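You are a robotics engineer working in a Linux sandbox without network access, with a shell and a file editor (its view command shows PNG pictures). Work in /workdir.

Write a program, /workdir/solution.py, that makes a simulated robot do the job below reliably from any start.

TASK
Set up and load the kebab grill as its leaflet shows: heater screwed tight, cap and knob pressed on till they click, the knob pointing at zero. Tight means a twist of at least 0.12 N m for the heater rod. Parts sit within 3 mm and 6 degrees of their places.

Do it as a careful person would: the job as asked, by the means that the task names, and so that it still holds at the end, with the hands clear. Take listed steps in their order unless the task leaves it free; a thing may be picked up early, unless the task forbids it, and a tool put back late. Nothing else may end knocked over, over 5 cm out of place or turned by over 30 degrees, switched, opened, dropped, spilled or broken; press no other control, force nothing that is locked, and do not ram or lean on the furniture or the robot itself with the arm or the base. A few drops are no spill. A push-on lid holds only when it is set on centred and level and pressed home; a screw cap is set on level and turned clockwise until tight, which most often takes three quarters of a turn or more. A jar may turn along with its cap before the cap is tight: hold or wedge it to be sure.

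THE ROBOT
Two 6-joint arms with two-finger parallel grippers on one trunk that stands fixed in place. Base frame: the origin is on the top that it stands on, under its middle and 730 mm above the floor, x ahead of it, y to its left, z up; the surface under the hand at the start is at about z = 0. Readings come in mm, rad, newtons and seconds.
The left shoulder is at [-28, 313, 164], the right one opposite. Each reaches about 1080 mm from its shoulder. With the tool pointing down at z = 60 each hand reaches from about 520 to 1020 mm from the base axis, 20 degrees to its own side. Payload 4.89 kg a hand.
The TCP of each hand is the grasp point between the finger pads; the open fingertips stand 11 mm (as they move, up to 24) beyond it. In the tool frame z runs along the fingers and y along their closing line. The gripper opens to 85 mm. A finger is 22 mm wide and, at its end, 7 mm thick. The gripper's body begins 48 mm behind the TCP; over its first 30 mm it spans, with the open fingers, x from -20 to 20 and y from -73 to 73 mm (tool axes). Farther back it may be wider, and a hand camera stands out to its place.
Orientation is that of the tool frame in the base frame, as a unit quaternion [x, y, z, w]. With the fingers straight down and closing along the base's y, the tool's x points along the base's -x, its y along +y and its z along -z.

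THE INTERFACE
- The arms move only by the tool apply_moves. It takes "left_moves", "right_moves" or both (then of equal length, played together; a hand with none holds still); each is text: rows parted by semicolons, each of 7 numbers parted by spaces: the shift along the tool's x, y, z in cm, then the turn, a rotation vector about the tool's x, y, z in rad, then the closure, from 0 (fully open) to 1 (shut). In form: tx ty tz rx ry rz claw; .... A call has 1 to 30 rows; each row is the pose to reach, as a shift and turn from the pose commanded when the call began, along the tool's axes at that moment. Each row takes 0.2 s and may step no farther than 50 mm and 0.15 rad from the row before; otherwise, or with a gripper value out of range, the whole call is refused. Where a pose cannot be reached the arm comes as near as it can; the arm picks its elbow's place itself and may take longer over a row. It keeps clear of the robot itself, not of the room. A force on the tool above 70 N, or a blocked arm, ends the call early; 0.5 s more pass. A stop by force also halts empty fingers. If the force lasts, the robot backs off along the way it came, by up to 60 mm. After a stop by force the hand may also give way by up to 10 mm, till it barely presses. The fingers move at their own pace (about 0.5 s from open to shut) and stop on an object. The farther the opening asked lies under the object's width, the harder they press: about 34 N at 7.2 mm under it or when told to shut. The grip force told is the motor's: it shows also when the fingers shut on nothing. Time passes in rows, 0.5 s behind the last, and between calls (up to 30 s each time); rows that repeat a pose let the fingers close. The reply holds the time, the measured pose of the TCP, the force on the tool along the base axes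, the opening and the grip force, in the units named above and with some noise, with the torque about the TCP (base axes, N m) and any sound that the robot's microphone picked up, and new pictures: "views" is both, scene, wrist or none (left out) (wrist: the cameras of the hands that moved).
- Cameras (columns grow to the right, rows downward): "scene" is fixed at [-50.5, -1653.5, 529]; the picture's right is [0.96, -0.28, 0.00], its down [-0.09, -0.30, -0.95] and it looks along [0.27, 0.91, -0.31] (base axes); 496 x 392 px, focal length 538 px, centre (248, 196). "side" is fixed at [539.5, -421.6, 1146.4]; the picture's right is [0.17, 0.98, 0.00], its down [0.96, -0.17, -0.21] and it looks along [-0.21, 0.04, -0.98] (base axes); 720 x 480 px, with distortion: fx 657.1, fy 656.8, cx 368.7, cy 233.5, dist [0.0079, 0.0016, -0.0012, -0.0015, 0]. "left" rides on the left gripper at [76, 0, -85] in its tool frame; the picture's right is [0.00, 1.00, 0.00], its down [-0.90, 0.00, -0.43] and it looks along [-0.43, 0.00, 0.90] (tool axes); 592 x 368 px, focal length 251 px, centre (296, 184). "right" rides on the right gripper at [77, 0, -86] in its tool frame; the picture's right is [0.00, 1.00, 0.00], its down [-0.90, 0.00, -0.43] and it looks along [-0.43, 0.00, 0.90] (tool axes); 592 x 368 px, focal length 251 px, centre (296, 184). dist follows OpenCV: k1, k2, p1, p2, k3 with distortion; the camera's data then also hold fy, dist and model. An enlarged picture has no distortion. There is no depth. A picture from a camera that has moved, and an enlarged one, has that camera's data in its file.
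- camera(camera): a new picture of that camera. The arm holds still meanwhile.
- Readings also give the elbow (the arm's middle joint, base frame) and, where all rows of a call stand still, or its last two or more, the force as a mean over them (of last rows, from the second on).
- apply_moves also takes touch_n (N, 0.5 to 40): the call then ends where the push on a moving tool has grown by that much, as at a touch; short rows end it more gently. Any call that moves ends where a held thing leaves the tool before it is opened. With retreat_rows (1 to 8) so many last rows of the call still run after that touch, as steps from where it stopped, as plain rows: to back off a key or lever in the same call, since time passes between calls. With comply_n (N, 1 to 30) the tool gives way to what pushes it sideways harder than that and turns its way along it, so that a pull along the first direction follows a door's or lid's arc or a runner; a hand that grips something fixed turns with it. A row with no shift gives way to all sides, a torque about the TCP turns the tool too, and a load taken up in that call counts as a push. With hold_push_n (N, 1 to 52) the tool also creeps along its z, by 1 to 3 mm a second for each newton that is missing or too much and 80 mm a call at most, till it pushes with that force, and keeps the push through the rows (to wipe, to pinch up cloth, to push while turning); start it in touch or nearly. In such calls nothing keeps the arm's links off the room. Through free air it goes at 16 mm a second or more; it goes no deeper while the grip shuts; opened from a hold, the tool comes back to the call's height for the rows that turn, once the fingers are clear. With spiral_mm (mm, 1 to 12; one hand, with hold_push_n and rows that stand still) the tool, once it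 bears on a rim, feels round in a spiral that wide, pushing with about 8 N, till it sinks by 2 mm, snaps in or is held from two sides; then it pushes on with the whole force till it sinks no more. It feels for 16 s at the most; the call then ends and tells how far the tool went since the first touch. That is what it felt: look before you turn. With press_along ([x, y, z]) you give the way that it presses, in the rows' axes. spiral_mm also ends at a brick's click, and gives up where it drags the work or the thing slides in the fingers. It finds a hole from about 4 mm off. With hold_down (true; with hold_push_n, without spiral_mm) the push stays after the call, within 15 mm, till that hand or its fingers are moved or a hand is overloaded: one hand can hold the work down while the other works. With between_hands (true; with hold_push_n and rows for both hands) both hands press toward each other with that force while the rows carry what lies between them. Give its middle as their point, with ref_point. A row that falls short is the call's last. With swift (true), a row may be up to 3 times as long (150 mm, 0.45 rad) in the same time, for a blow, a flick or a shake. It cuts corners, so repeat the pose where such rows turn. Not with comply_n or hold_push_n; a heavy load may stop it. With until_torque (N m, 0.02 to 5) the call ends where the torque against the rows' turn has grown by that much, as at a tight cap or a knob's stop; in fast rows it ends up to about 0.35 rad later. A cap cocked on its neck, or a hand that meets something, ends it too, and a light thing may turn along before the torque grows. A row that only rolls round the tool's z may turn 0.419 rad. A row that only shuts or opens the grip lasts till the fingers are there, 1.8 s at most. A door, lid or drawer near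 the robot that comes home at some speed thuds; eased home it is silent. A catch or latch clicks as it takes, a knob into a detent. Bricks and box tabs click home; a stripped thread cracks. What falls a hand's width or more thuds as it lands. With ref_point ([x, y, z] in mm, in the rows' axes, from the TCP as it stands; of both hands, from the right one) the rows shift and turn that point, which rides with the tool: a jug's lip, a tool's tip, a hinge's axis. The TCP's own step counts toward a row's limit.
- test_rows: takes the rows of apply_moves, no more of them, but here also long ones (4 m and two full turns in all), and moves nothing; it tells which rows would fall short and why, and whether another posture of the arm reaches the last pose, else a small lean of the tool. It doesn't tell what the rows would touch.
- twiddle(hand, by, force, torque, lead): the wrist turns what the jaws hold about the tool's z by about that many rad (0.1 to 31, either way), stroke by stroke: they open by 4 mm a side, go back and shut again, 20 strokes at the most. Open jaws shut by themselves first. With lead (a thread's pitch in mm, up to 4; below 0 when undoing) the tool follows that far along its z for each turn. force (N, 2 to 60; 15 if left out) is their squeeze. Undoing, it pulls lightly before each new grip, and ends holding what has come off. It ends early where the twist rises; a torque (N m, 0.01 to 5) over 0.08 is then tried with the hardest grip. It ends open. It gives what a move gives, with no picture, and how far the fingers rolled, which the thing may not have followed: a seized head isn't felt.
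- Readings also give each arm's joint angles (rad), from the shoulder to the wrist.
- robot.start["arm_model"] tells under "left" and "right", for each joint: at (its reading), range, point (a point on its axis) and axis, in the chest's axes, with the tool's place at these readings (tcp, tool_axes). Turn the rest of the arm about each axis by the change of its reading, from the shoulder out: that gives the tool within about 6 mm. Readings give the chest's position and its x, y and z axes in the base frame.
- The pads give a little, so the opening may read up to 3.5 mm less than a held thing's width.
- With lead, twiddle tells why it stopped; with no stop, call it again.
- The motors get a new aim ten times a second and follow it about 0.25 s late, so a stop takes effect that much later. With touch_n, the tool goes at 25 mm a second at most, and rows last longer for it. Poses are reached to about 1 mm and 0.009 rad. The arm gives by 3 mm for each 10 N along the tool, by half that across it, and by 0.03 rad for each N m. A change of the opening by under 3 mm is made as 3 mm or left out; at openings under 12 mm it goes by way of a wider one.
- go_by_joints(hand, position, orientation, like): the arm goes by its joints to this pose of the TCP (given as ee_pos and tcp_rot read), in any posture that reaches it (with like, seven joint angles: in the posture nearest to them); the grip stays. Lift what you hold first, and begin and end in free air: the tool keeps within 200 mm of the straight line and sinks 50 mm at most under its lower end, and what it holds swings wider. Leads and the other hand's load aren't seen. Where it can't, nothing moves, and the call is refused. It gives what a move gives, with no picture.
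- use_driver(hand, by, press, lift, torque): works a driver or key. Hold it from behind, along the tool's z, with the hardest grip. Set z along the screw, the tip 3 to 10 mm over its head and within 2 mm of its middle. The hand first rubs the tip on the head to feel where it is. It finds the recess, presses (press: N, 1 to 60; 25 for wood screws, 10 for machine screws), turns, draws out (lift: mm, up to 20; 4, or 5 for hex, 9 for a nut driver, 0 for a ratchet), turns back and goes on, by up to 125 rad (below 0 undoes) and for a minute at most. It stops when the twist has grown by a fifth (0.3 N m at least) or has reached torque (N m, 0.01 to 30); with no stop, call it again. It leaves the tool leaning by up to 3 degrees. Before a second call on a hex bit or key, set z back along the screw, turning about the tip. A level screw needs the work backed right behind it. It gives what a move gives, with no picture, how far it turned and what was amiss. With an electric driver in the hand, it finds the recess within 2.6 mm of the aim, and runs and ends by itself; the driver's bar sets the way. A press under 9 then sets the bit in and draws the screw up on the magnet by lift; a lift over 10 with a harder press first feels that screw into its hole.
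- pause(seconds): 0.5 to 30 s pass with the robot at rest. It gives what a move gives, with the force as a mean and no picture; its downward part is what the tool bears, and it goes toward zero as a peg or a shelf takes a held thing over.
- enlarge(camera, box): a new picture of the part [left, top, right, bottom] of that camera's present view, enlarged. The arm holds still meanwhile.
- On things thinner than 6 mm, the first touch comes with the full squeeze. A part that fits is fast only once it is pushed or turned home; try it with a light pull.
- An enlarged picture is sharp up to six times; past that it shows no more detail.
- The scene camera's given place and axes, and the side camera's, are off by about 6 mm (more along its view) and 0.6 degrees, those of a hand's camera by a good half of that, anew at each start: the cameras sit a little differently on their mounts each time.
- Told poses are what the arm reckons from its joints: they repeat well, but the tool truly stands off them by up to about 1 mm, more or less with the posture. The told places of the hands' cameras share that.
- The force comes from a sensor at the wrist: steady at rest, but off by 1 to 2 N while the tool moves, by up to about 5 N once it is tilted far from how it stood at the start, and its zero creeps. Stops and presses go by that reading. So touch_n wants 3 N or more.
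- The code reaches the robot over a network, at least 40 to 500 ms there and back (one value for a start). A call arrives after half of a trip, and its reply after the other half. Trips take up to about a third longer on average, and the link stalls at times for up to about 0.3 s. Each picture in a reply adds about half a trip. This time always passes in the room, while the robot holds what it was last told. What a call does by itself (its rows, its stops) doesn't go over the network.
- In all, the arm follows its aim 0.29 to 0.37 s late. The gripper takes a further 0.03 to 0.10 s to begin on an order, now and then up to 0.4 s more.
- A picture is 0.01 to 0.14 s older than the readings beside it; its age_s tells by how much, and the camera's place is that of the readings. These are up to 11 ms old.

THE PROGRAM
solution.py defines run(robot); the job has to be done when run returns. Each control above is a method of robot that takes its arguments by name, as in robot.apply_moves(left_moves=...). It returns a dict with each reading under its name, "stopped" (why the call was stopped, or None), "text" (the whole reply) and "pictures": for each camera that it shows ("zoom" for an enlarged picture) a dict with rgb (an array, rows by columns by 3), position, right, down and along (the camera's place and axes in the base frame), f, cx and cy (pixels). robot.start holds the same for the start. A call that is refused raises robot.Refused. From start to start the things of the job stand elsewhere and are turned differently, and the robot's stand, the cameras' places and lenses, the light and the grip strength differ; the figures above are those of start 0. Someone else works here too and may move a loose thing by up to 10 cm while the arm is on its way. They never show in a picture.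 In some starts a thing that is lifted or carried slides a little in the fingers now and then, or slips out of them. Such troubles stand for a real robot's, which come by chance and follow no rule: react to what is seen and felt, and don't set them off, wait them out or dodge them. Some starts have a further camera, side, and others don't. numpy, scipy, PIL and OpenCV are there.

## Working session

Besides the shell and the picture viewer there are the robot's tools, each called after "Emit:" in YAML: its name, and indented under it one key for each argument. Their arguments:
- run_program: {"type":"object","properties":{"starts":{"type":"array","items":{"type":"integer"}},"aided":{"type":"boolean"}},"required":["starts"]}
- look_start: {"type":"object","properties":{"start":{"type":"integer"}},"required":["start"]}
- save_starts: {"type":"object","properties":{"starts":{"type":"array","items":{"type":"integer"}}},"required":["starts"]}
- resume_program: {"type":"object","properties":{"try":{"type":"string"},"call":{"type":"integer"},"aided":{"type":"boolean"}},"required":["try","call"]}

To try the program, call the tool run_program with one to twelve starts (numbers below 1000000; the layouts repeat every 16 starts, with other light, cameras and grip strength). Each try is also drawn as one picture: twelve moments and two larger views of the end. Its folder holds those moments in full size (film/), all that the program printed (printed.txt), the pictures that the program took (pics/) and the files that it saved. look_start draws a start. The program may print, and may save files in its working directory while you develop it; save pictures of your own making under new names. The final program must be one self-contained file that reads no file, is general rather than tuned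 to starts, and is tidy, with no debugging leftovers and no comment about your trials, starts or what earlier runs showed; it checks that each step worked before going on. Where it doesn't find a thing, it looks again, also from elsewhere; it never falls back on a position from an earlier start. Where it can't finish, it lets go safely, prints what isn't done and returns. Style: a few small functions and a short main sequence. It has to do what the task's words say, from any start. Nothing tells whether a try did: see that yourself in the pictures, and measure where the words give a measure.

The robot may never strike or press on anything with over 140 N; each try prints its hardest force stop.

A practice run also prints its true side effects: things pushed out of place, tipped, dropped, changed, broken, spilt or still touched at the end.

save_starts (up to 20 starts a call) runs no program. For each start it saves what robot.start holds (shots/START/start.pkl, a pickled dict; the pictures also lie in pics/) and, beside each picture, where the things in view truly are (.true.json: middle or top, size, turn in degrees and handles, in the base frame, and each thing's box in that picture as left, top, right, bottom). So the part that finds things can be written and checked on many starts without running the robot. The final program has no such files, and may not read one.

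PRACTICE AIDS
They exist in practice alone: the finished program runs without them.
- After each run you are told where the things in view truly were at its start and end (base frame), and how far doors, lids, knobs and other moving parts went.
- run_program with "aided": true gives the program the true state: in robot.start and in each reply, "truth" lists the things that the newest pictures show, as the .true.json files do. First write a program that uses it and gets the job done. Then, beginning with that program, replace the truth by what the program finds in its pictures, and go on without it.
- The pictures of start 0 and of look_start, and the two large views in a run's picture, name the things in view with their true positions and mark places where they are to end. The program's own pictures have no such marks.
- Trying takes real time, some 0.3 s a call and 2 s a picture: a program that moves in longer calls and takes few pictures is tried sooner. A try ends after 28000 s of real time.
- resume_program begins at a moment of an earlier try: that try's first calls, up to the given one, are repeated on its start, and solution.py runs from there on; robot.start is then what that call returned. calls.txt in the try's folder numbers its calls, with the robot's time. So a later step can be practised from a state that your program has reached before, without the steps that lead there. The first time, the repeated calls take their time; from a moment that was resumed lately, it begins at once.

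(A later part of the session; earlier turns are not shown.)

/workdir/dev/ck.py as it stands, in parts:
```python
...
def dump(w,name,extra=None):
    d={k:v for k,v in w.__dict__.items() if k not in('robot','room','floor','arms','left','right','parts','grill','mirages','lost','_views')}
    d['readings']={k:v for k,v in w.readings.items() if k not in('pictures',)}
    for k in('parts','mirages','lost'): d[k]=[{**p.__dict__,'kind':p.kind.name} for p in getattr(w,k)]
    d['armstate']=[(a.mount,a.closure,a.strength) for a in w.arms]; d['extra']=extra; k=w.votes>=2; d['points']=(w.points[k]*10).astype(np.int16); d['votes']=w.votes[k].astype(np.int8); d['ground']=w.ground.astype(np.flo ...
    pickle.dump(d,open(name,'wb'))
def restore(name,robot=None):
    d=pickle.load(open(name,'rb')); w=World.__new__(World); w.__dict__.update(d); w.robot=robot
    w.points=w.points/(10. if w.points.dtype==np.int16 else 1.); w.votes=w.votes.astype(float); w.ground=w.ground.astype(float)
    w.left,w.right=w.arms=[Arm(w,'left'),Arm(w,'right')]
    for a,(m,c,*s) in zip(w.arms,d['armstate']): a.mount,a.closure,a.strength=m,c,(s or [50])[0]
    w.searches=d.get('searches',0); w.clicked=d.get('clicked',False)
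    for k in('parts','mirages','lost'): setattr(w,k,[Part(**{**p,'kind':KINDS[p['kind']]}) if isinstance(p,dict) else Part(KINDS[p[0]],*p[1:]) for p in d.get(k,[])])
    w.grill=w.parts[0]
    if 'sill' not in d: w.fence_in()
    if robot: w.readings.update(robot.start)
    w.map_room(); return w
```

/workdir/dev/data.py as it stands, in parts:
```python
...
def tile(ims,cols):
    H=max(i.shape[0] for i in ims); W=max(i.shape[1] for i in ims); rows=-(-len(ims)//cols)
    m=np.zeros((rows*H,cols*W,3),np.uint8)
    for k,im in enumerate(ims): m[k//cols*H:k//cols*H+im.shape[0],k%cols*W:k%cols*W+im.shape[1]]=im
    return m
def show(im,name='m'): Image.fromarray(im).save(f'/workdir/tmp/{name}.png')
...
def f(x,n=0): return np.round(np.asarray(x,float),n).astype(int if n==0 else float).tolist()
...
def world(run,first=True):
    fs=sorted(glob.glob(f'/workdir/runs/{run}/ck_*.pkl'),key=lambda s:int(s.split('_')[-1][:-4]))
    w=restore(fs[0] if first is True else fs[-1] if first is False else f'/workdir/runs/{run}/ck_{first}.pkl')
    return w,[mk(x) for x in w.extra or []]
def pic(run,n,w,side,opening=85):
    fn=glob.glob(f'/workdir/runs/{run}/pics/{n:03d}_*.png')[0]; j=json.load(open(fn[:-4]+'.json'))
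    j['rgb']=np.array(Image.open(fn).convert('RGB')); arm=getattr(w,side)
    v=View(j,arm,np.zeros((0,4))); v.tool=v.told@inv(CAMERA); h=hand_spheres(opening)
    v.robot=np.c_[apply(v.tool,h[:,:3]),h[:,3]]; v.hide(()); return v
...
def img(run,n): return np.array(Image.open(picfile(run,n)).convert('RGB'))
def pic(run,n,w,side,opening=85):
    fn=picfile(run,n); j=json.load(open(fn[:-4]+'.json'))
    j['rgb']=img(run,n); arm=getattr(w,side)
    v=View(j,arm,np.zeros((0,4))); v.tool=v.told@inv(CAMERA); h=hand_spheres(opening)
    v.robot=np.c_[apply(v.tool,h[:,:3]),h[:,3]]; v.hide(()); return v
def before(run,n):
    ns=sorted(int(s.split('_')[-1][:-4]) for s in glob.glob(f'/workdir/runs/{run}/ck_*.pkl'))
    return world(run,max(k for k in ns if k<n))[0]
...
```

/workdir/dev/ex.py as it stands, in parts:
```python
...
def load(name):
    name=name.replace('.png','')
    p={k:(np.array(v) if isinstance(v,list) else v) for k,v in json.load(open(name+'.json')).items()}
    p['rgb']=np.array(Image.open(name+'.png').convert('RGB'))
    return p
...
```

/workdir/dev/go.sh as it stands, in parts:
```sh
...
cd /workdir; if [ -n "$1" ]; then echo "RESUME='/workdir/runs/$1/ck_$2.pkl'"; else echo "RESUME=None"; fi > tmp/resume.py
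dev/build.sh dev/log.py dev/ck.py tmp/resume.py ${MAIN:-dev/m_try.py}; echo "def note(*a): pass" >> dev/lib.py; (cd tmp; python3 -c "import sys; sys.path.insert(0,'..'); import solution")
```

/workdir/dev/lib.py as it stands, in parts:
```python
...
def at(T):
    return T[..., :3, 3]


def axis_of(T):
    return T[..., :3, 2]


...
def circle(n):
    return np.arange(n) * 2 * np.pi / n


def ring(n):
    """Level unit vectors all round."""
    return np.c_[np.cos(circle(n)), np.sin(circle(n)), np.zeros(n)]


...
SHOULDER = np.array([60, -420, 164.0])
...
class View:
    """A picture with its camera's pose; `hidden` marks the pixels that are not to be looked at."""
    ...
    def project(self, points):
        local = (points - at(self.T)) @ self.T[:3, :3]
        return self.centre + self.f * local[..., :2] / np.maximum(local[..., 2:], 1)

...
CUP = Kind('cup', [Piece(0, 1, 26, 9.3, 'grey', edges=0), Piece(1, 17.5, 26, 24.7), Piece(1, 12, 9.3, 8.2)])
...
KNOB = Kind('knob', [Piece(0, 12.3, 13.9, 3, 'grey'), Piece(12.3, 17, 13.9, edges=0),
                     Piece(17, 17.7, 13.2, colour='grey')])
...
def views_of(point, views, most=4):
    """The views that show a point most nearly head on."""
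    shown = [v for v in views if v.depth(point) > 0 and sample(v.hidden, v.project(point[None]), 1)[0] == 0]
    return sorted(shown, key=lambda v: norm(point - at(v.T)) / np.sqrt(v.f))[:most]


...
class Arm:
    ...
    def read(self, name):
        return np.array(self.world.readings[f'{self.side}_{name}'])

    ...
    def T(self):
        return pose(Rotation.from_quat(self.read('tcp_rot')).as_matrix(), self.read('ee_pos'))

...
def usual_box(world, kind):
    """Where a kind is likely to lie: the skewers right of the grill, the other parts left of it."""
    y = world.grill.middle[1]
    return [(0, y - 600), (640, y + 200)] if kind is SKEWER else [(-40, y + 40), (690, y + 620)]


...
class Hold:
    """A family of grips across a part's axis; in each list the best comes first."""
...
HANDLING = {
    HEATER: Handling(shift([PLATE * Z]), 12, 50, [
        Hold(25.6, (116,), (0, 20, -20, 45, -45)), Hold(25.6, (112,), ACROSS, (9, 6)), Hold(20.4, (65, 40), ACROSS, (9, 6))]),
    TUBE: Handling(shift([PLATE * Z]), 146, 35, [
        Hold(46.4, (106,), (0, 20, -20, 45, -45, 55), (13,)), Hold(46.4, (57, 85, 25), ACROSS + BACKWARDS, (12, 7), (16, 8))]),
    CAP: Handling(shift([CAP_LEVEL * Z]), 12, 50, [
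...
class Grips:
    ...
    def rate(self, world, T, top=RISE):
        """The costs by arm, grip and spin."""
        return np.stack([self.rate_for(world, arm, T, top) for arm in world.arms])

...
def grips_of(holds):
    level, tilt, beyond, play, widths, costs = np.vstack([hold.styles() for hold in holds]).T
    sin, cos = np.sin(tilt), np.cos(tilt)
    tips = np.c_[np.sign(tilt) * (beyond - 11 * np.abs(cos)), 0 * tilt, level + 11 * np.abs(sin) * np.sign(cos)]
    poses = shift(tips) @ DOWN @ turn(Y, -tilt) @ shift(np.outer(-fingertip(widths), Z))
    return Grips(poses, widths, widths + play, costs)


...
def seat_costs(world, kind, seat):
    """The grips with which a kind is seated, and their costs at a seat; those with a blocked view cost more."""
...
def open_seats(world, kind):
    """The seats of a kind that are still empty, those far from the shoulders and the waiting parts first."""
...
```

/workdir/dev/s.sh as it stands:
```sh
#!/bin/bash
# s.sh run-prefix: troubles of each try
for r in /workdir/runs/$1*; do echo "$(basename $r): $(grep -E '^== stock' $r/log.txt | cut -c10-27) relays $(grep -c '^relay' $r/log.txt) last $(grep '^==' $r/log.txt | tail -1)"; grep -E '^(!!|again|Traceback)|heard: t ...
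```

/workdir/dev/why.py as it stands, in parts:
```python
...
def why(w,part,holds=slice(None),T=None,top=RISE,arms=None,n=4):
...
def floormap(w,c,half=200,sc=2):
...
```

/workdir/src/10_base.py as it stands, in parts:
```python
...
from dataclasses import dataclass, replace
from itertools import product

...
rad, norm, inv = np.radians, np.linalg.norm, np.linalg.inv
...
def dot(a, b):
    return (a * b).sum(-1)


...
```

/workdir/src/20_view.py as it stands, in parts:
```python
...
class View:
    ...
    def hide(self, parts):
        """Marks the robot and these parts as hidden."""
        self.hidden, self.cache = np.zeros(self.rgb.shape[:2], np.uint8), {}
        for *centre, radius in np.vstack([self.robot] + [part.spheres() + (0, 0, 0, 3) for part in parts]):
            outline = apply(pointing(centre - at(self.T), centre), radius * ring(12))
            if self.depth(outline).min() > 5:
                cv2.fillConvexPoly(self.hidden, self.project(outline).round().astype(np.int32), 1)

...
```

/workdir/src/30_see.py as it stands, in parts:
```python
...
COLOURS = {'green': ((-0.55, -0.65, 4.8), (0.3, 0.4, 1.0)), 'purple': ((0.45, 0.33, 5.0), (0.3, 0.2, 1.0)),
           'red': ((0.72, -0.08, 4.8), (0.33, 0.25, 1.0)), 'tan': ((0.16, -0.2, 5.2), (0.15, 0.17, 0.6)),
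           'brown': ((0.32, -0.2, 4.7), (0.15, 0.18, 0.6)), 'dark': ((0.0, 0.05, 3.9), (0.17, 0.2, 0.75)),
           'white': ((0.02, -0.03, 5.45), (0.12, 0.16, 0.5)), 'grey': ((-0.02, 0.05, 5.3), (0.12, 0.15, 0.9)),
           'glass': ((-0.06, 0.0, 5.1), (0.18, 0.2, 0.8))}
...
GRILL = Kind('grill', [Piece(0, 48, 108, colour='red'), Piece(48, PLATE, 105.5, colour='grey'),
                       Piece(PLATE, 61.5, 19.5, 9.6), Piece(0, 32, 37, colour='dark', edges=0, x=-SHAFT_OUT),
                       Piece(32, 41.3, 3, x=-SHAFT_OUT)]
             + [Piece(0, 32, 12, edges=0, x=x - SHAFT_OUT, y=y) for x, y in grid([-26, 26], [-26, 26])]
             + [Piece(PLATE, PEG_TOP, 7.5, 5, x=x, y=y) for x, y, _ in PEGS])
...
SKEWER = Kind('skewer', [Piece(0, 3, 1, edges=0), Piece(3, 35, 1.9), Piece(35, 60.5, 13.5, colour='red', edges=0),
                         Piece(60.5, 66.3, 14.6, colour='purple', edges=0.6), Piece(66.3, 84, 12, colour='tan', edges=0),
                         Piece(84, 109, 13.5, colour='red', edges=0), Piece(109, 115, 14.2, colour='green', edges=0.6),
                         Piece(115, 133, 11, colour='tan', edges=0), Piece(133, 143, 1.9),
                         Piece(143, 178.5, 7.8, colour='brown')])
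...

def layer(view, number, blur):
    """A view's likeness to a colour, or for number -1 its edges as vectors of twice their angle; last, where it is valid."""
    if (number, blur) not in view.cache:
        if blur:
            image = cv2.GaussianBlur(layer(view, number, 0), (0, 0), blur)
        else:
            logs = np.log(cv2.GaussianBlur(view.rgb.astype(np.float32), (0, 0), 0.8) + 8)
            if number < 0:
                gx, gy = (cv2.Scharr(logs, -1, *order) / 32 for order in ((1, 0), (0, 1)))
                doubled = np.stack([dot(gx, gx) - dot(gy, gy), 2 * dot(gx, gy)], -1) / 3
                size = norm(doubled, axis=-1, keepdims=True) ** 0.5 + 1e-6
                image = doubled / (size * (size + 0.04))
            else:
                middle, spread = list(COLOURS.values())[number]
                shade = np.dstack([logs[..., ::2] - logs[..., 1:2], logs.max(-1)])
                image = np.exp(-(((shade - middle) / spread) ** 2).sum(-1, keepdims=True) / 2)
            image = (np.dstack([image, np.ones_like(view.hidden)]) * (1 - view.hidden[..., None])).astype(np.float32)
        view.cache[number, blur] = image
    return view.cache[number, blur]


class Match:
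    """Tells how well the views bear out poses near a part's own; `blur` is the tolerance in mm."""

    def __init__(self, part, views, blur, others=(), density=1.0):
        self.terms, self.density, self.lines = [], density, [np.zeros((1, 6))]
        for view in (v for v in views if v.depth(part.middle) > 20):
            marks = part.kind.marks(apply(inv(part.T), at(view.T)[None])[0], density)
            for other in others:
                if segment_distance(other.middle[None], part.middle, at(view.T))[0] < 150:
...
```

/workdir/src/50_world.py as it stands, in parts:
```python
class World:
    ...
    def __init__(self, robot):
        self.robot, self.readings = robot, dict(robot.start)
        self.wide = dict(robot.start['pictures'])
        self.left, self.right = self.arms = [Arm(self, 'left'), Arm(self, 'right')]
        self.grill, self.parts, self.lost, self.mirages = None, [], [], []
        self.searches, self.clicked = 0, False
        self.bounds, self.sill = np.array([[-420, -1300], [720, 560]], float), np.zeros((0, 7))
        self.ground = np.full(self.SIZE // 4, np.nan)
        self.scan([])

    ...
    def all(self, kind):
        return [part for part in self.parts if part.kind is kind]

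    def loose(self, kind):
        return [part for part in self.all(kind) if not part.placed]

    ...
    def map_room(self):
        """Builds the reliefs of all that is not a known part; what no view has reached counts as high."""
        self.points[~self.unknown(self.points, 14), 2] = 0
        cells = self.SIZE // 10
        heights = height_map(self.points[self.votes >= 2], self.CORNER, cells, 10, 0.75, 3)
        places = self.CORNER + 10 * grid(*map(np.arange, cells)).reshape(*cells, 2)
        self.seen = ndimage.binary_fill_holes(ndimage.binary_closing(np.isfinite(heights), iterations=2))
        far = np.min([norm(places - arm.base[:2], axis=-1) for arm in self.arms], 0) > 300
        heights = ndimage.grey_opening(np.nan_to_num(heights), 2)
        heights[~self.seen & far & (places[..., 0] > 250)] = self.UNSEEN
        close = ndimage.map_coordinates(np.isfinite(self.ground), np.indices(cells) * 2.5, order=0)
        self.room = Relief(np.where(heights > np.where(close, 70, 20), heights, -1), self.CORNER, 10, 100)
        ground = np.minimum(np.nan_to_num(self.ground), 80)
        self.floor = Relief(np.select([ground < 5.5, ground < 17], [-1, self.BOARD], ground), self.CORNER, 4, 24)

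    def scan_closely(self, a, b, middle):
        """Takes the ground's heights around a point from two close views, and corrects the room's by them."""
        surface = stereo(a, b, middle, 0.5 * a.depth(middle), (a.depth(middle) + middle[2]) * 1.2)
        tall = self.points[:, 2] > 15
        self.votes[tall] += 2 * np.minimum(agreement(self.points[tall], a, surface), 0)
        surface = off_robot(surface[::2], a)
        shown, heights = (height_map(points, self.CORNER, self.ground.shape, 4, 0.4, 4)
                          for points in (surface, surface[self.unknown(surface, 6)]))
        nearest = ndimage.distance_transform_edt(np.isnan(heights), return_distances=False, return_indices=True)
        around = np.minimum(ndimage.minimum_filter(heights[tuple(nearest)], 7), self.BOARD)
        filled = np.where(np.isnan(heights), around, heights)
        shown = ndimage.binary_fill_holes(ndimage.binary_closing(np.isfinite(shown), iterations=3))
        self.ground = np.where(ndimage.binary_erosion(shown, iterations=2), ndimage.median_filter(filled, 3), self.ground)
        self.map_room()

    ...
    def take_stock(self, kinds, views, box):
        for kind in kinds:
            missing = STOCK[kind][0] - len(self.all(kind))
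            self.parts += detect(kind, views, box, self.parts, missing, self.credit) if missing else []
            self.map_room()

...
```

View /workdir/tmp/m.png

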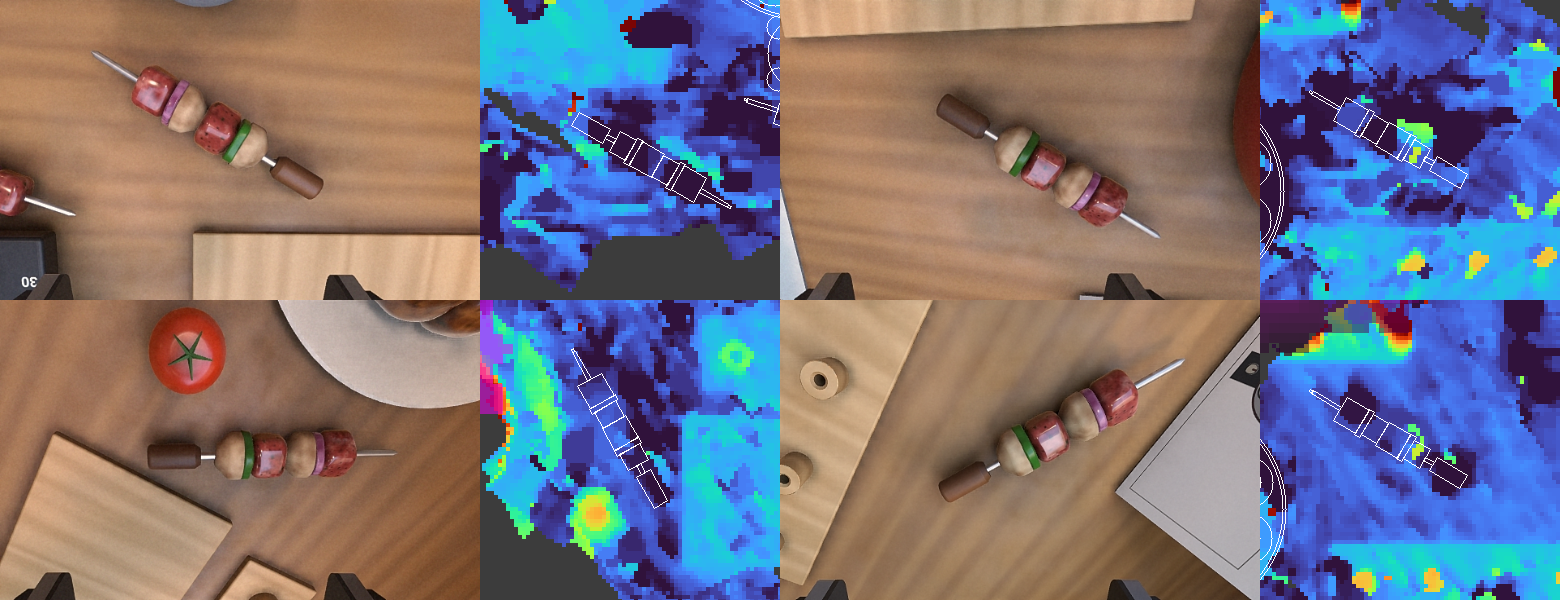

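```bash
cd /workdir; python3 - <<'E'
p='src/50_world.py'; s=open(p).read()
s=s.replace('''        self.ground = np.full(self.SIZE // 4, np.nan)
''','''        self.grounds = np.full((3, *self.SIZE // 4), np.nan, np.float32)
''')
s=s.replace('''        close = ndimage.map_coordinates(np.isfinite(self.ground), np.indices(cells) * 2.5, order=0)
''','''        lowest, median, highest = np.sort(self.grounds, 0)
        self.ground = np.where(np.isnan(highest), lowest, median)
        close = ndimage.map_coordinates(np.isfinite(self.ground), np.indices(cells) * 2.5, order=0)
''')
s=s.replace('''        self.ground = np.where(ndimage.binary_erosion(shown, iterations=2), ndimage.median_filter(filled, 3), self.ground)
''','''        newest = [ndimage.median_filter(filled, 3), *self.grounds[:2]]
        self.grounds = np.where(ndimage.binary_erosion(shown, iterations=2), np.float32(newest), self.grounds)
''')
s=s.replace('''"""Takes the ground's heights around a point from two close views, and corrects the room's by them."""''','''"""Takes the ground's heights around a point from two close views; the last three such scans of a spot count."""''')
open(p,'w').write(s)
p='src/30_see.py'; s=open(p).read()
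a=s.index('def layer('); b=s.index('class Match:')
s=s[:a]+'''@lru_cache(96)
def layer(view, number, blur):
    """A view's likeness to a colour, or for number -1 its edges as vectors of twice their angle; last, its validity."""
    if blur:
        return cv2.GaussianBlur(layer(view, number, 0), (0, 0), blur)
    logs = np.log(cv2.GaussianBlur(view.rgb.astype(np.float32), (0, 0), 0.8) + 8)
    if number < 0:
        gx, gy = (cv2.Scharr(logs, -1, *order) / 32 for order in ((1, 0), (0, 1)))
        doubled = np.stack([dot(gx, gx) - dot(gy, gy), 2 * dot(gx, gy)], -1) / 3
        size = norm(doubled, axis=-1, keepdims=True) ** 0.5 + 1e-6
        image = doubled / (size * (size + 0.04))
    else:
        middle, spread = np.float32(list(COLOURS.values())[number])
        shade = np.dstack([logs[..., ::2] - logs[..., 1:2], np.maximum.reduce(cv2.split(logs))])
        image = np.exp(-((shade - middle) / spread) ** 2 @ np.float32([0.5] * 3))
    return np.dstack([image, np.ones_like(view.hidden)]) * (1 - view.hidden[..., None])


'''+s[b:]
open(p,'w').write(s)
p='src/20_view.py'; s=open(p).read()
s=s.replace("        self.hidden, self.cache = np.zeros(self.rgb.shape[:2], np.uint8), {}\n","        layer.cache_clear()\n        self.hidden = np.zeros(self.rgb.shape[:2], np.uint8)\n")
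open(p,'w').write(s)
p='src/10_base.py'; s=open(p).read()
s=s.replace("from itertools import","from functools import lru_cache\nfrom itertools import")
open(p,'w').write(s)
p='dev/ck.py'; s=open(p).read()
s=s.replace("d['ground']=w.ground.astype(np.float16)","d['grounds']=w.grounds.astype(np.float16); d.pop('ground',None)")
s=s.replace("w.ground=w.ground.astype(float)","w.grounds=np.float32(d['grounds'] if 'grounds' in d else [d['ground'],d['ground']*np.nan,d['ground']*np.nan])")
open(p,'w').write(s)
E
dev/go.sh; cd dev; cat > _a.py <<'E'
from why import *
import resource
w,views=world('036_start22'); w.parts=[p for p in w.parts if p.kind is not SKEWER]; t=time.time()
w.take_stock([SKEWER],views,usual_box(w,SKEWER)); print(len(w.all(SKEWER)),time.time()-t,resource.getrusage(resource.RUSAGE_SELF).ru_maxrss//1024,layer(views[0],0,0).dtype,layer(views[0],-1,1).dtype)
tot={}
for run in ('036_start22','036_start24','027_start0','027_start2','027_start5','027_start9','035_start12','015_start13','015_start15'):
    try: w,_=world(run)
    except Exception as e: print(run,e); continue
    w.parts=[p for p in w.parts if p.kind in (GRILL,SKEWER)]; row={}
    for tilt in (40,47,55,65,90):
        g=grips_of([Hold(16,(145,152),(tilt,),(12,9.5),(14,7))])
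        row[tilt]=sum(g.rate(w,p.T).min()<99 for p in w.all(SKEWER)); tot[tilt]=tot.get(tilt,0)+row[tilt]
    print(run,len(w.all(SKEWER)),[int(x) for x in row.values()])
print(tot)
E
python3 _a.py
```

```text
8 17.524067401885986 350 float32 float32
036_start22 8 [1, 2, 3, 2, 3]
036_start24 7 [3, 3, 3, 3, 5]
027_start0 8 [2, 3, 4, 4, 1]
027_start2 8 [4, 4, 4, 4, 5]
027_start5 8 [3, 3, 3, 4, 5]
027_start9 8 [2, 3, 4, 4, 4]
035_start12 8 [1, 1, 2, 3, 3]
015_start13 3 [2, 2, 2, 3, 2]
015_start15 5 [2, 2, 2, 3, 3]
{40: np.int64(20), 47: np.int64(23), 55: np.int64(27), 65: np.int64(30), 90: np.int64(31)}
```

Emit:
run_program:
  starts: [17,19,20,23,26,27]

```text
start 17: the program ran to its end; ended at 2110 s after 977 calls; force stops 0; side effects: none; picture: runs/037_start17/film.png
truly, at the start (base frame, mm): grill base middle [356.0, 7.0, 38.0], turned -90.0 degrees; drip cup middle [245.0, 162.0, 19.0], turned 90.0 degrees; lamb skewer middle [167.0, -260.0, 15.0], turned -24.0 degrees; drip cup middle [321.0, 163.0, 19.0], turned 90.0 degrees; lamb skewer middle [212.0, -437.0, 15.0], turned -59.0 degrees; drip cup middle [339.0, 379.0, 19.0], turned -158.0 degrees; lamb skewer middle [401.0, -158.0, 15.0], turned -39.0 degrees; drip cup middle [347.0, 485.0, 9.0], turned 110.0 degrees; lamb skewer middle [415.0, -388.0, 15.0], turned 141.0 degrees; drip cup middle [244.0, 305.0, 19.0], turned 90.0 degrees; lamb skewer middle [173.0, -8.0, 15.0], turned 149.0 degrees; drip cup middle [330.0, 236.0, 19.0], turned -86.0 degrees; lamb skewer middle [467.0, -197.0, 15.0], turned -48.0 degrees; drip cup middle [218.0, 400.0, 19.0], turned -134.0 degrees; lamb skewer middle [163.0, -121.0, 15.0], turned -53.0 degrees; drip cup middle [111.0, 289.0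, 9.0], turned -179.0 degrees
truly, at the end (base frame, mm): grill base middle [355.0, 4.0, 38.0], turned -89.0 degrees; drip cup middle [455.0, 34.0, 59.0], turned -146.0 degrees; lamb skewer middle [320.0, 35.0, 139.0], turned -2.0 degrees; drip cup middle [456.0, -23.0, 59.0], turned -103.0 degrees; lamb skewer middle [364.0, -67.0, 139.0], turned -179.0 degrees; drip cup middle [415.0, 73.0, 59.0], turned 39.0 degrees; lamb skewer middle [457.0, 38.0, 139.0], turned 158.0 degrees; drip cup middle [358.0, 72.0, 59.0], turned -23.0 degrees; lamb skewer middle [321.0, -26.0, 139.0], turned 106.0 degrees; drip cup middle [361.0, -64.0, 59.0], turned 47.0 degrees; lamb skewer middle [457.0, -19.0, 139.0], turned 165.0 degrees; drip cup middle [417.0, -63.0, 59.0], turned 6.0 degrees; lamb skewer middle [417.0, 70.0, 139.0], turned 92.0 degrees; drip cup middle [319.0, 32.0, 59.0], turned 75.0 degrees; lamb skewer middle [420.0, -59.0, 139.0], turned 76.0 degrees; drip cup middle [320.0, -25.0, 59.0], turned 69.0 degrees
The grill is set up and loaded.
977 0

start 19: the program ran to its end; ended at 1162 s after 524 calls; force stops 0; side effects: none; picture: runs/037_start19/film.png
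truly, at the start (base frame, mm): grill base middle [342.0, -495.0, 38.0], turned -90.0 degrees; drip cup middle [237.0, -325.0, 19.0], turned 90.0 degrees; lamb skewer middle [165.0, -597.0, 16.0], turned 65.0 degrees; drip cup middle [313.0, -325.0, 19.0], turned 90.0 degrees; lamb skewer middle [482.0, -733.0, 15.0], turned -18.0 degrees; drip cup middle [94.0, -279.0, 9.0], turned -2.0 degrees; lamb skewer middle [153.0, -748.0, 15.0], turned -66.0 degrees; drip cup middle [328.0, -233.0, 19.0], turned -152.0 degrees; lamb skewer middle [307.0, -764.0, 25.0], turned -91.0 degrees; drip cup middle [227.0, -196.0, 19.0], turned -97.0 degrees; lamb skewer middle [200.0, -936.0, 16.0], turned 121.0 degrees; drip cup middle [62.0, -164.0, 9.0], turned -47.0 degrees; lamb skewer middle [373.0, -709.0, 21.0], turned -96.0 degrees; drip cup middle [307.0, -119.0, 19.0], turned -96.0 degrees; lamb skewer middle [166.0, -539.0, 15.0], turned -111.0 degrees; drip cup middle [403.0, -16.0, 9.0], turned 111.0 degrees
truly, at the end (base frame, mm): grill base middle [342.0, -495.0, 38.0], turned -92.0 degrees; drip cup middle [443.0, -470.0, 59.0], turned 86.0 degrees; lamb skewer middle [165.0, -597.0, 16.0], turned 65.0 degrees; drip cup middle [441.0, -526.0, 59.0], turned 43.0 degrees; lamb skewer middle [482.0, -733.0, 15.0], turned -18.0 degrees; drip cup middle [404.0, -428.0, 59.0], turned -45.0 degrees; lamb skewer middle [153.0, -748.0, 15.0], turned -66.0 degrees; drip cup middle [400.0, -565.0, 59.0], turned -1.0 degrees; lamb skewer middle [307.0, -764.0, 25.0], turned -91.0 degrees; drip cup middle [344.0, -564.0, 59.0], turned 13.0 degrees; lamb skewer middle [200.0, -936.0, 16.0], turned 121.0 degrees; drip cup middle [347.0, -426.0, 59.0], turned 104.0 degrees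; lamb skewer middle [373.0, -709.0, 21.0], turned -96.0 degrees; drip cup middle [305.0, -523.0, 59.0], turned -5.0 degrees; lamb skewer middle [166.0, -539.0, 15.0], turned -111.0 degrees; drip cup middle [403.0, -16.0, 9.0], turned 111.0 degrees
Stopped: no way to move the cup.
Not in place: 1 x cup, 8 x skewer, 1 x knob.
524 8

start 20: the program ran to its end; ended at 2404 s after 994 calls; force stops 0; side effects: none; picture: runs/037_start20/film.png
truly, at the start (base frame, mm): grill base middle [343.0, -95.0, 38.0], turned -90.0 degrees; drip cup middle [161.0, 31.0, 9.0], turned 89.0 degrees; lamb skewer middle [406.0, -459.0, 25.0], turned 164.0 degrees; drip cup middle [198.0, 207.0, 17.0], turned -84.0 degrees; lamb skewer middle [299.0, -540.0, 15.0], turned -86.0 degrees; drip cup middle [41.0, 266.0, 9.0], turned -119.0 degrees; lamb skewer middle [513.0, -333.0, 22.0], turned -4.0 degrees; drip cup middle [87.0, 90.0, 9.0], turned -102.0 degrees; lamb skewer middle [431.0, -476.0, 15.0], turned 165.0 degrees; drip cup middle [520.0, 236.0, 9.0], turned -104.0 degrees; lamb skewer middle [248.0, -380.0, 16.0], turned 27.0 degrees; drip cup middle [324.0, 153.0, 19.0], turned -147.0 degrees; lamb skewer middle [477.0, -231.0, 15.0], turned 149.0 degrees; drip cup middle [237.0, 289.0, 19.0], turned 90.0 degrees; lamb skewer middle [420.0, -357.0, 27.0], turned 65.0 degrees; drip cup middle [332.0, 327.0, 16.0], turned 76.0 degrees
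truly, at the end (base frame, mm): grill base middle [342.0, -93.0, 38.0], turned -91.0 degrees; drip cup middle [443.0, -67.0, 59.0], turned 73.0 degrees; lamb skewer middle [307.0, -125.0, 139.0], turned -130.0 degrees; drip cup middle [348.0, -25.0, 59.0], turned 67.0 degrees; lamb skewer middle [309.0, -60.0, 139.0], turned 88.0 degrees; drip cup middle [306.0, -121.0, 59.0], turned 106.0 degrees; lamb skewer middle [350.0, -22.0, 139.0], turned -76.0 degrees; drip cup middle [443.0, -122.0, 59.0], turned -174.0 degrees; lamb skewer middle [348.0, -162.0, 139.0], turned 179.0 degrees; drip cup middle [402.0, -162.0, 59.0], turned -89.0 degrees; lamb skewer middle [405.0, -158.0, 139.0], turned 74.0 degrees; drip cup middle [404.0, -26.0, 59.0], turned 140.0 degrees; lamb skewer middle [408.0, -22.0, 139.0], turned 39.0 degrees; drip cup middle [307.0, -65.0, 59.0], turned -28.0 degrees; lamb skewer middle [441.0, -119.0, 139.0], turned 177.0 degrees; drip cup middle [345.0, -162.0, 59.0], turned 9.0 degrees
The grill is set up and loaded.
994 2

start 23: the program ran to its end; ended at 3726 s after 1506 calls; force stops 0; side effects: none; picture: runs/037_start23/film.png
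truly, at the start (base frame, mm): grill base middle [349.0, -499.0, 38.0], turned -89.0 degrees; drip cup middle [237.0, -325.0, 19.0], turned 90.0 degrees; lamb skewer middle [162.0, -908.0, 15.0], turned -98.0 degrees; drip cup middle [332.0, -340.0, 19.0], turned 94.0 degrees; lamb skewer middle [225.0, -781.0, 29.0], turned 142.0 degrees; drip cup middle [333.0, -22.0, 9.0], turned 110.0 degrees; lamb skewer middle [365.0, -830.0, 15.0], turned 173.0 degrees; drip cup middle [317.0, -198.0, 19.0], turned -27.0 degrees; lamb skewer middle [176.0, -754.0, 32.0], turned 120.0 degrees; drip cup middle [528.0, -137.0, 9.0], turned -79.0 degrees; lamb skewer middle [361.0, -726.0, 21.0], turned -45.0 degrees; drip cup middle [460.0, -43.0, 9.0], turned -16.0 degrees; lamb skewer middle [118.0, -707.0, 15.0], turned 20.0 degrees; drip cup middle [211.0, -140.0, 19.0], turned 148.0 degrees; lamb skewer middle [430.0, -726.0, 15.0], turned -23.0 degrees; drip cup middle [333.0, -100.0, 19.0], turned -3.0 degrees
truly, at the end (base frame, mm): grill base middle [349.0, -499.0, 38.0], turned -89.0 degrees; drip cup middle [410.0, -567.0, 59.0], turned -75.0 degrees; lamb skewer middle [311.0, -475.0, 139.0], turned 165.0 degrees; drip cup middle [450.0, -527.0, 59.0], turned 46.0 degrees; lamb skewer middle [407.0, -431.0, 139.0], turned 52.0 degrees; drip cup middle [313.0, -471.0, 59.0], turned -19.0 degrees; lamb skewer middle [351.0, -427.0, 139.0], turned 0.0 degrees; drip cup middle [449.0, -470.0, 59.0], turned -81.0 degrees; lamb skewer middle [412.0, -571.0, 139.0], turned 171.0 degrees; drip cup middle [354.0, -568.0, 59.0], turned -105.0 degrees; lamb skewer middle [453.0, -525.0, 139.0], turned -45.0 degrees; drip cup middle [353.0, -430.0, 59.0], turned 109.0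 degrees; lamb skewer middle [351.0, -566.0, 139.0], turned 135.0 degrees; drip cup middle [410.0, -430.0, 59.0], turned 120.0 degrees; lamb skewer middle [311.0, -527.0, 139.0], turned 136.0 degrees; drip cup middle [314.0, -528.0, 59.0], turned -1.0 degrees
Stopped: no knob gets to its seat.
Not in place: 1 x knob.
1506 2

start 26: the program ran to its end; ended at 4269 s after 1775 calls; force stops 0; side effects: none; picture: runs/037_start26/film.png
truly, at the start (base frame, mm): grill base middle [293.0, -445.0, 38.0], turned -90.0 degrees; drip cup middle [19.0, -282.0, 9.0], turned 70.0 degrees; lamb skewer middle [100.0, -572.0, 15.0], turned 123.0 degrees; drip cup middle [206.0, -278.0, 19.0], turned -162.0 degrees; lamb skewer middle [139.0, -822.0, 22.0], turned 131.0 degrees; drip cup middle [270.0, -32.0, 19.0], turned 38.0 degrees; lamb skewer middle [118.0, -730.0, 15.0], turned -13.0 degrees; drip cup middle [420.0, -3.0, 9.0], turned 93.0 degrees; lamb skewer middle [319.0, -632.0, 21.0], turned -137.0 degrees; drip cup middle [84.0, -99.0, 9.0], turned -10.0 degrees; lamb skewer middle [233.0, -596.0, 38.0], turned 141.0 degrees; drip cup middle [277.0, -163.0, 19.0], turned 36.0 degrees; lamb skewer middle [381.0, -713.0, 15.0], turned 109.0 degrees; drip cup middle [172.0, -10.0, 14.0], turned -178.0 degrees; lamb skewer middle [173.0, -886.0, 16.0], turned 120.0 degrees; drip cup middle [282.0, -294.0, 19.0], turned -98.0 degrees
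truly, at the end (base frame, mm): grill base middle [293.0, -444.0, 38.0], turned -91.0 degrees; drip cup middle [355.0, -376.0, 59.0], turned 84.0 degrees; lamb skewer middle [299.0, -374.0, 139.0], turned 143.0 degrees; drip cup middle [395.0, -417.0, 59.0], turned -152.0 degrees; lamb skewer middle [298.0, -516.0, 139.0], turned -23.0 degrees; drip cup middle [297.0, -512.0, 59.0], turned 114.0 degrees; lamb skewer middle [354.0, -373.0, 139.0], turned -1.0 degrees; drip cup middle [257.0, -472.0, 59.0], turned 70.0 degrees; lamb skewer middle [393.0, -413.0, 139.0], turned 0.0 degrees; drip cup middle [298.0, -375.0, 59.0], turned -170.0 degrees; lamb skewer middle [258.0, -476.0, 139.0], turned -88.0 degrees; drip cup middle [353.0, -512.0, 59.0], turned 177.0 degrees; lamb skewer middle [396.0, -477.0, 139.0], turned -155.0 degrees; drip cup middle [257.0, -415.0, 59.0], turned 179.0 degrees; lamb skewer middle [255.0, -418.0, 139.0], turned -11.0 degrees; drip cup middle [393.0, -473.0, 59.0], turned -139.0 degrees
Stopped: no knob gets to its seat.
Not in place: 1 x knob.
1775 2

start 27: the program ran to its end; ended at 2667 s after 1112 calls; force stops 0; side effects: none; picture: runs/037_start27/film.png
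truly, at the start (base frame, mm): grill base middle [309.0, -85.0, 38.0], turned -89.0 degrees; drip cup middle [237.0, 75.0, 19.0], turned 90.0 degrees; lamb skewer middle [476.0, -190.0, 15.0], turned 152.0 degrees; drip cup middle [312.0, 195.0, 19.0], turned -23.0 degrees; lamb skewer middle [453.0, -350.0, 15.0], turned 4.0 degrees; drip cup middle [349.0, 373.0, 9.0], turned 120.0 degrees; lamb skewer middle [406.0, -304.0, 15.0], turned 162.0 degrees; drip cup middle [130.0, 139.0, 9.0], turned -90.0 degrees; lamb skewer middle [185.0, -274.0, 15.0], turned -10.0 degrees; drip cup middle [310.0, 287.0, 19.0], turned -18.0 degrees; lamb skewer middle [253.0, -544.0, 15.0], turned -94.0 degrees; drip cup middle [524.0, 340.0, 9.0], turned -61.0 degrees; lamb skewer middle [248.0, -176.0, 15.0], turned 66.0 degrees; drip cup middle [237.0, 289.0, 19.0], turned 90.0 degrees; lamb skewer middle [361.0, -394.0, 30.0], turned 129.0 degrees; drip cup middle [108.0, 240.0, 9.0], turned 117.0 degrees
truly, at the end (base frame, mm): grill base middle [309.0, -85.0, 38.0], turned -88.0 degrees; drip cup middle [409.0, -53.0, 59.0], turned -162.0 degrees; lamb skewer middle [411.0, -56.0, 139.0], turned 45.0 degrees; drip cup middle [367.0, -14.0, 59.0], turned 131.0 degrees; lamb skewer middle [374.0, -148.0, 139.0], turned 77.0 degrees; drip cup middle [316.0, -154.0, 59.0], turned 47.0 degrees; lamb skewer middle [275.0, -117.0, 139.0], turned 78.0 degrees; drip cup middle [411.0, -110.0, 59.0], turned -57.0 degrees; lamb skewer middle [314.0, -14.0, 139.0], turned 92.0 degrees; drip cup middle [311.0, -17.0, 59.0], turned 167.0 degrees; lamb skewer middle [317.0, -149.0, 139.0], turned 61.0 degrees; drip cup middle [275.0, -114.0, 59.0], turned -42.0 degrees; lamb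 skewer middle [369.0, -17.0, 139.0], turned 143.0 degrees; drip cup middle [373.0, -152.0, 59.0], turned 20.0 degrees; lamb skewer middle [274.0, -55.0, 139.0], turned -11.0 degrees; drip cup middle [272.0, -58.0, 59.0], turned 92.0 degrees
The grill is set up and loaded.
1112 1
```

```bash
cd /workdir; dev/s.sh 037
```

```text
037_start17: [1, 1, 1, 8, 1, 8] relays 7 last == knob 0 974 2361
again: skewer does not go down;

037_start19: [1, 1, 1, 8, 1, 8] relays 0 last == cup 1 522 1200
437 no way to move cup;451 no way to move cup;464 no way to move cup;474 no way to move cup;489 no way to move cup;502 no way to move cup;512 no way to move cup;522 no way to move cup;

037_start20: [1, 1, 1, 8, 1, 8] relays 9 last == knob 0 991 2455
776 no way to move skewer;846 a skewer is not where it was seen;

037_start23: [1, 1, 1, 8, 1, 8] relays 33 last == knob 1 1504 4713
577 a skewer is not where it was seen;657 fingers met something beside skewer;

037_start26: [1, 1, 1, 8, 1, 8] relays 41 last == knob 1 1772 5790
186 no free way for left arm;660 right HELD held thing left tool;

037_start27: [1, 1, 1, 8, 1, 8] relays 11 last == knob 0 1109 2778
945 a skewer is not where it was seen;
```

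```bash
cd /workdir; cat > dev/t.sh <<'E'
#!/bin/bash
# t.sh run from [to]: terse trace
awk -v a=$2 -v b=${3:-99999} '/^#/{n=substr($1,2)+0} n>=a&&n<=b&&/^(!!|==|relay|leg|inspect|look_for|again|mark|grill)/' /workdir/runs/$1/log.txt | sed -E 's/, /,/g; s/np.float64//g; s/array//g; s/([0-9]{2,})\.[0-9]+/\1/g; s/(\.[0-9])[0-9]+/\1/g; s/-0\.0/0/g; s/\.0\b//g; s/inspect /i /; s/skewer/sk/; s/ moved.*//; s/leg inf.*/INF/' | tr '\n' ';' | cut -c1-${W:-1500}; echo
E
chmod +x dev/t.sh; dev/t.sh 037_start19 425 465; grep -n '== skewer 0' runs/037_start2[36]/log.txt; cd dev; cat > _a.py <<'E'
from why import *
w=before('037_start19',440); p=w.loose(CUP)[0]; print(at(p.T),axis_of(p.T)); why(w,p,n=2)
s=open_seats(w,CUP)[0]; print(seat_costs(w,CUP,s)[1].min((1,2)))
ims=[img('037_start19',436),floormap(w,p.middle,184,1)]
for run in('037_start23','037_start26'):
    w=world(run,False)[0]; k=w.all(KNOB)[0]; s=HANDLING[KNOB].seats[0]; g,end=seat_costs(w,KNOB,s); print(run,at(k.T),axis_of(k.T),np.isfinite(end).sum((1,2)),end.min((1,2)))
    why(w,k,slice(0,1),T=w.grill.T@s,n=3)
show(np.hstack(ims))
E
python3 _a.py
```

```text
== cup 1 430 1043;i cup [403,-17,0] [0,0,1] 0.8;INF;!! 437 no way to move the cup;== cup 1 437 1052;grill 0.4 [0,0.7,0] -0.1;i cup [403,-17,0] [0,0,1] 0.7;INF;!! 451 no way to move the cup;== cup 1 451 1079;grill 0.3 [0,-0.3,0] -0.3;i cup [403,-17,0] [0,0,1] 0.8;INF;!! 464 no way to move the cup;== cup 1 464 1103;

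runs/037_start23/log.txt:1224:== skewer 0 949 2138
runs/037_start26/log.txt:1539:== skewer 0 1216 2792
[403.35 -17.41   0.  ] [0. 0. 1.]
left down 480 ik 430 yaw 430 [-3.0, 3.0]
    -14.1 [0.77, 0.4, -0.5] [4, -60, 9, 14, 52] {'room': (-14.1, 54)}
    -14.2 [0.77, 0.4, -0.5] [4, -60, 9, 8, 52] {'room': (-14.2, 54)}
right down 480 ik 430 yaw 430 [-3.0, 3.0]
    -2.4 [-0.69, -0.15, -0.71] [4, -45, 9, 8, 52] {'room': (-2.4, 68)}
    -3.9 [-0.69, -0.15, -0.71] [4, -45, 9, 14, 52] {'room': (-3.9, 68)}
[1.84 4.19]
037_start23 [ 280.27 -168.87   10.2 ] [-0.  0.  1.] [0 0] [inf inf]
left down 432 ik 126 yaw 126 [-3.0, 3.0]
    -13.0 [0.25, -0.43, -0.87] [4, 30, 10, 16, 28] {'self': (-4.0, 89), 'room': (-13.0, 17), 'mast': (-9.7, 11)}
    -13.0 [0.25, -0.43, -0.87] [4, 30, 10, 8, 28] {'self': (-3.5, 89), 'room': (-13.0, 17), 'mast': (-9.5, 11)}
    -15.1 [0.36, -0.61, -0.71] [4, 45, 10, 8, 28] {'self': (-14.6, 89), 'mast': (-15.1, 11)}
right down 432 ik 190 yaw 190 [-3.0, 3.0]
    -2.2 [-0.0, 0.71, -0.71] [4, -45, 10, 8, 28] {'cup5': (-1.9, 53), 'skewer16': (-2.2, 57)}
    -2.9 [-0.0, 0.87, -0.5] [4, -60, 10, 8, 28] {'cup5': (-2.9, 53)}
    -4.6 [-0.0, 0.71, -0.71] [4, -45, 10, 16, 28] {'grill0': (-1.2, 46), 'cup5': (-4.6, 53), 'skewer16': (-3.9, 57)}
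037_start26 [ 219.56 -234.56    9.6 ] [0. 0. 1.] [0 0] [inf inf]
left down 432 ik 230 yaw 230 [-3.0, 3.0]
    -12.8 [-0.13, -0.22, -0.97] [4, -15, 10, 8, 28] {'self': (-12.8, 55)}
    -12.8 [-0.13, -0.22, -0.97] [4, 15, 10, 8, 28] {'self': (-12.8, 79)}
    -14.2 [-0.26, -0.43, -0.87] [4, 30, 10, 8, 28] {'self': (-12.2, 79), 'skewer16': (-14.2, 56)}
right down 432 ik 144 yaw 100 [-1.15, 3.0]
    -15.9 [-0.24, -0.83, -0.5] [4, -60, 10, 8, 28] {'self': (-15.6, 57), 'skewer16': (-15.9, 83)}
    -15.9 [-0.24, -0.83, -0.5] [4, 60, 10, 8, 28] {'self': (-15.6, 83), 'skewer16': (-15.9, 57)}
    -18.1 [-0.24, -0.83, -0.5] [4, 60, 10, 16, 28] {'self': (-18.1, 79)}
```

View /workdir/tmp/m.png

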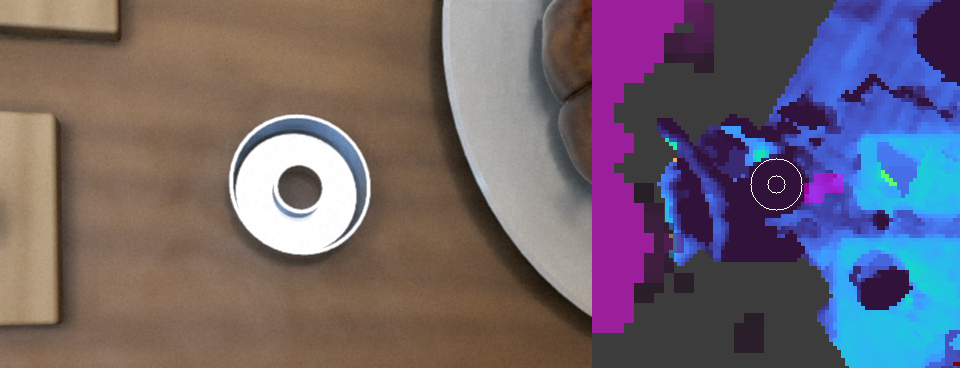

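```bash
cd /workdir/dev; cat > _a.py <<'E'
from why import *
w=before('037_start19',440); k=(norm(w.points[:,:2]-(403,-65),axis=1)<22)&(w.points[:,2]>15); print(k.sum(),np.percentile(w.points[k,2],[0,25,50,75,100]),np.bincount(w.votes[k].astype(int)))
w0,views=world('037_start19'); print([(p.kind.name,f(at(p.T))) for p in w0.parts[1:5]])
d=pickle.load(open('/workdir/shots/8/start.pkl','rb')); m=d['arm_model']['right']
print({k:(v if k!='joints' else None) for k,v in m.items()} if 'joints' in m else m.keys())
for j in m.get('joints',[]): print(j)
run='035_start8'; w=world(run,False)[0]
L=[l for l in open(f'/workdir/runs/{run}/log.txt') if re.match(r'#\d+ enlarge',l)]
print([l.split()[0]+l.split()[2][0] for l in L[-8:]],at(w.grill.T@HANDLING[KNOB].seats[0]))
ims=[img(run,int(L[i].split()[0][1:])) for i in(-6,-1)]
v=views[0]; c=np.array([403,-65,100.]); best=views_of(c,views,2)
show(tile(ims+[cv2.circle(v.rgb.copy(),tuple(v.project(np.median(w0.points[(norm(w0.points[:,:2]-(403,-65),axis=1)<22)&(w0.points[:,2]>15)],0)[None])[0].astype(int).tolist()),12,(0,255,255)) for v in best],2))
E
python3 _a.py
```

```text
460 [341.5 345.4 347.2 348.2 351.9] [  0   0 460]
[('cap', [422, -303, 10]), ('heater', [414, -138, 8]), ('knob', [487, -331, 4]), ('cup', [403, -17, 5])]
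dict_keys(['at', 'range', 'point', 'axis', 'slides', 'tcp', 'tool_axes'])
['#205r', '#209r', '#212r', '#219l', '#231l', '#252l', '#255l', '#258l'] [ 182.68 -445.96   31.5 ]
```

View /workdir/tmp/m.png

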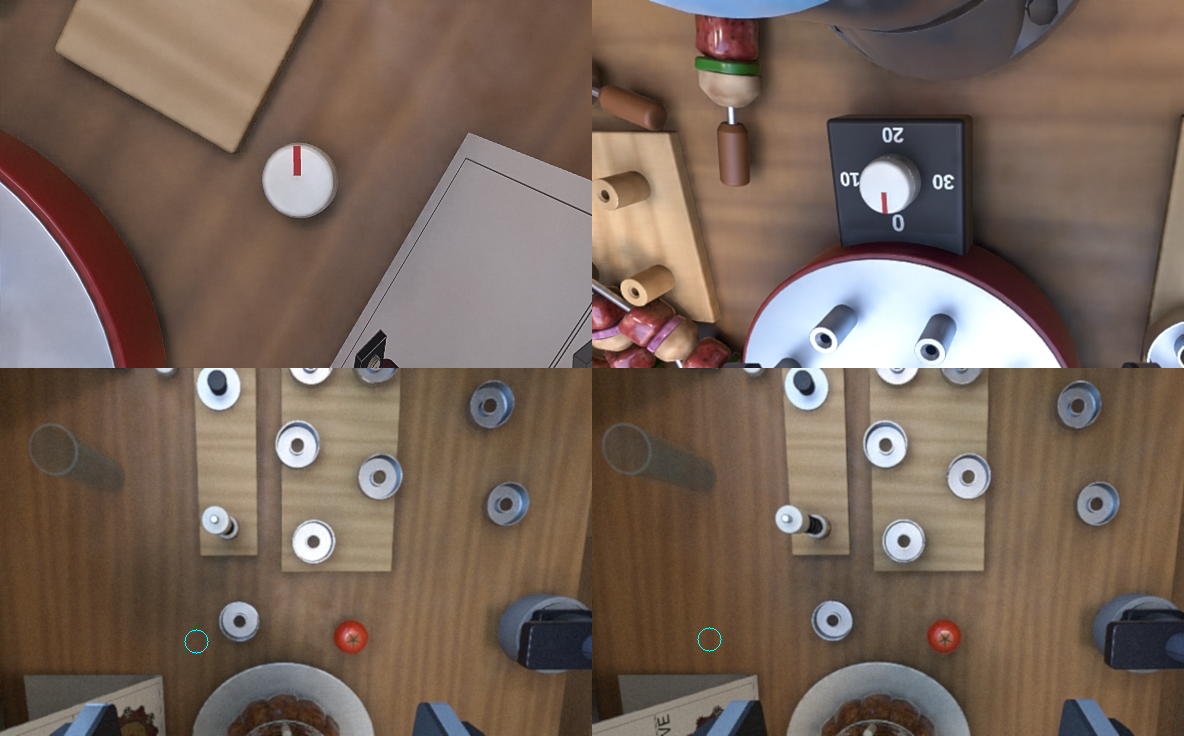

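```bash
cd /workdir/dev; cat > _a.py <<'E'
from why import *
d=pickle.load(open('/workdir/shots/8/start.pkl','rb')); m=d['arm_model']['right']
for k in('range','point'): print(k,np.round(m[k],2).tolist())
def draw(v,sc=1,c=SHOULDER):
    im=cv2.resize(v.rgb,None,fx=sc,fy=sc)
    for r,z,col in((102,0,(0,255,255)),(102,88,(255,255,0)),(70,88,(255,0,255))):
        P=c*(1,1,0)+r*ring(90)+z*Z
        for u in ((v.project(P)+.5)*sc).astype(int): cv2.circle(im,tuple(u.tolist()),1,col,-1)
    return im
run='035_start8'; w=world(run,False)[0]
v=pic(run,258,w,'left'); ims=[draw(v)]
j=d['pictures']['scene']; class_=type('A',(),{'side':'right','mount':np.eye(4)}); v=View(j,class_,np.zeros((0,4)))
im=draw(v,4); c=(v.project(np.array([[60,-420,80.]]))[0]*4).astype(int); ims.append(im[c[1]-184:c[1]+184,c[0]-296:c[0]+296])
w0,views=world('037_start17')
vs=sorted(views,key=lambda v:norm(v.project(np.array([[60,-420,40.]]))[0]-v.centre))
ims+=[draw(v) for v in vs[:1]]
vs=sorted(views,key=lambda v:norm(v.project(np.array([[60,420,40.]]))[0]-v.centre))
ims+=[draw(v,c=SHOULDER*(1,-1,1)) for v in vs[:1]]
show(tile(ims,2))
E
python3 _a.py
```

```text
range [[-2.97, 2.97], [-1.66, 1.95], [0.0, 0.0], [0.03, 2.86], [-1.15, 4.76], [-2.97, 2.97], [-3.05, 3.05]]
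point [[60.0, -420.0, 0.0], [198.0, -418.8, 0.0], [198.0, -418.8, 0.0], [67.5, -471.3, 421.9], [70.9, -856.5, 349.7], [197.9, -855.4, 349.7], [198.7, -955.4, 249.7]]
```

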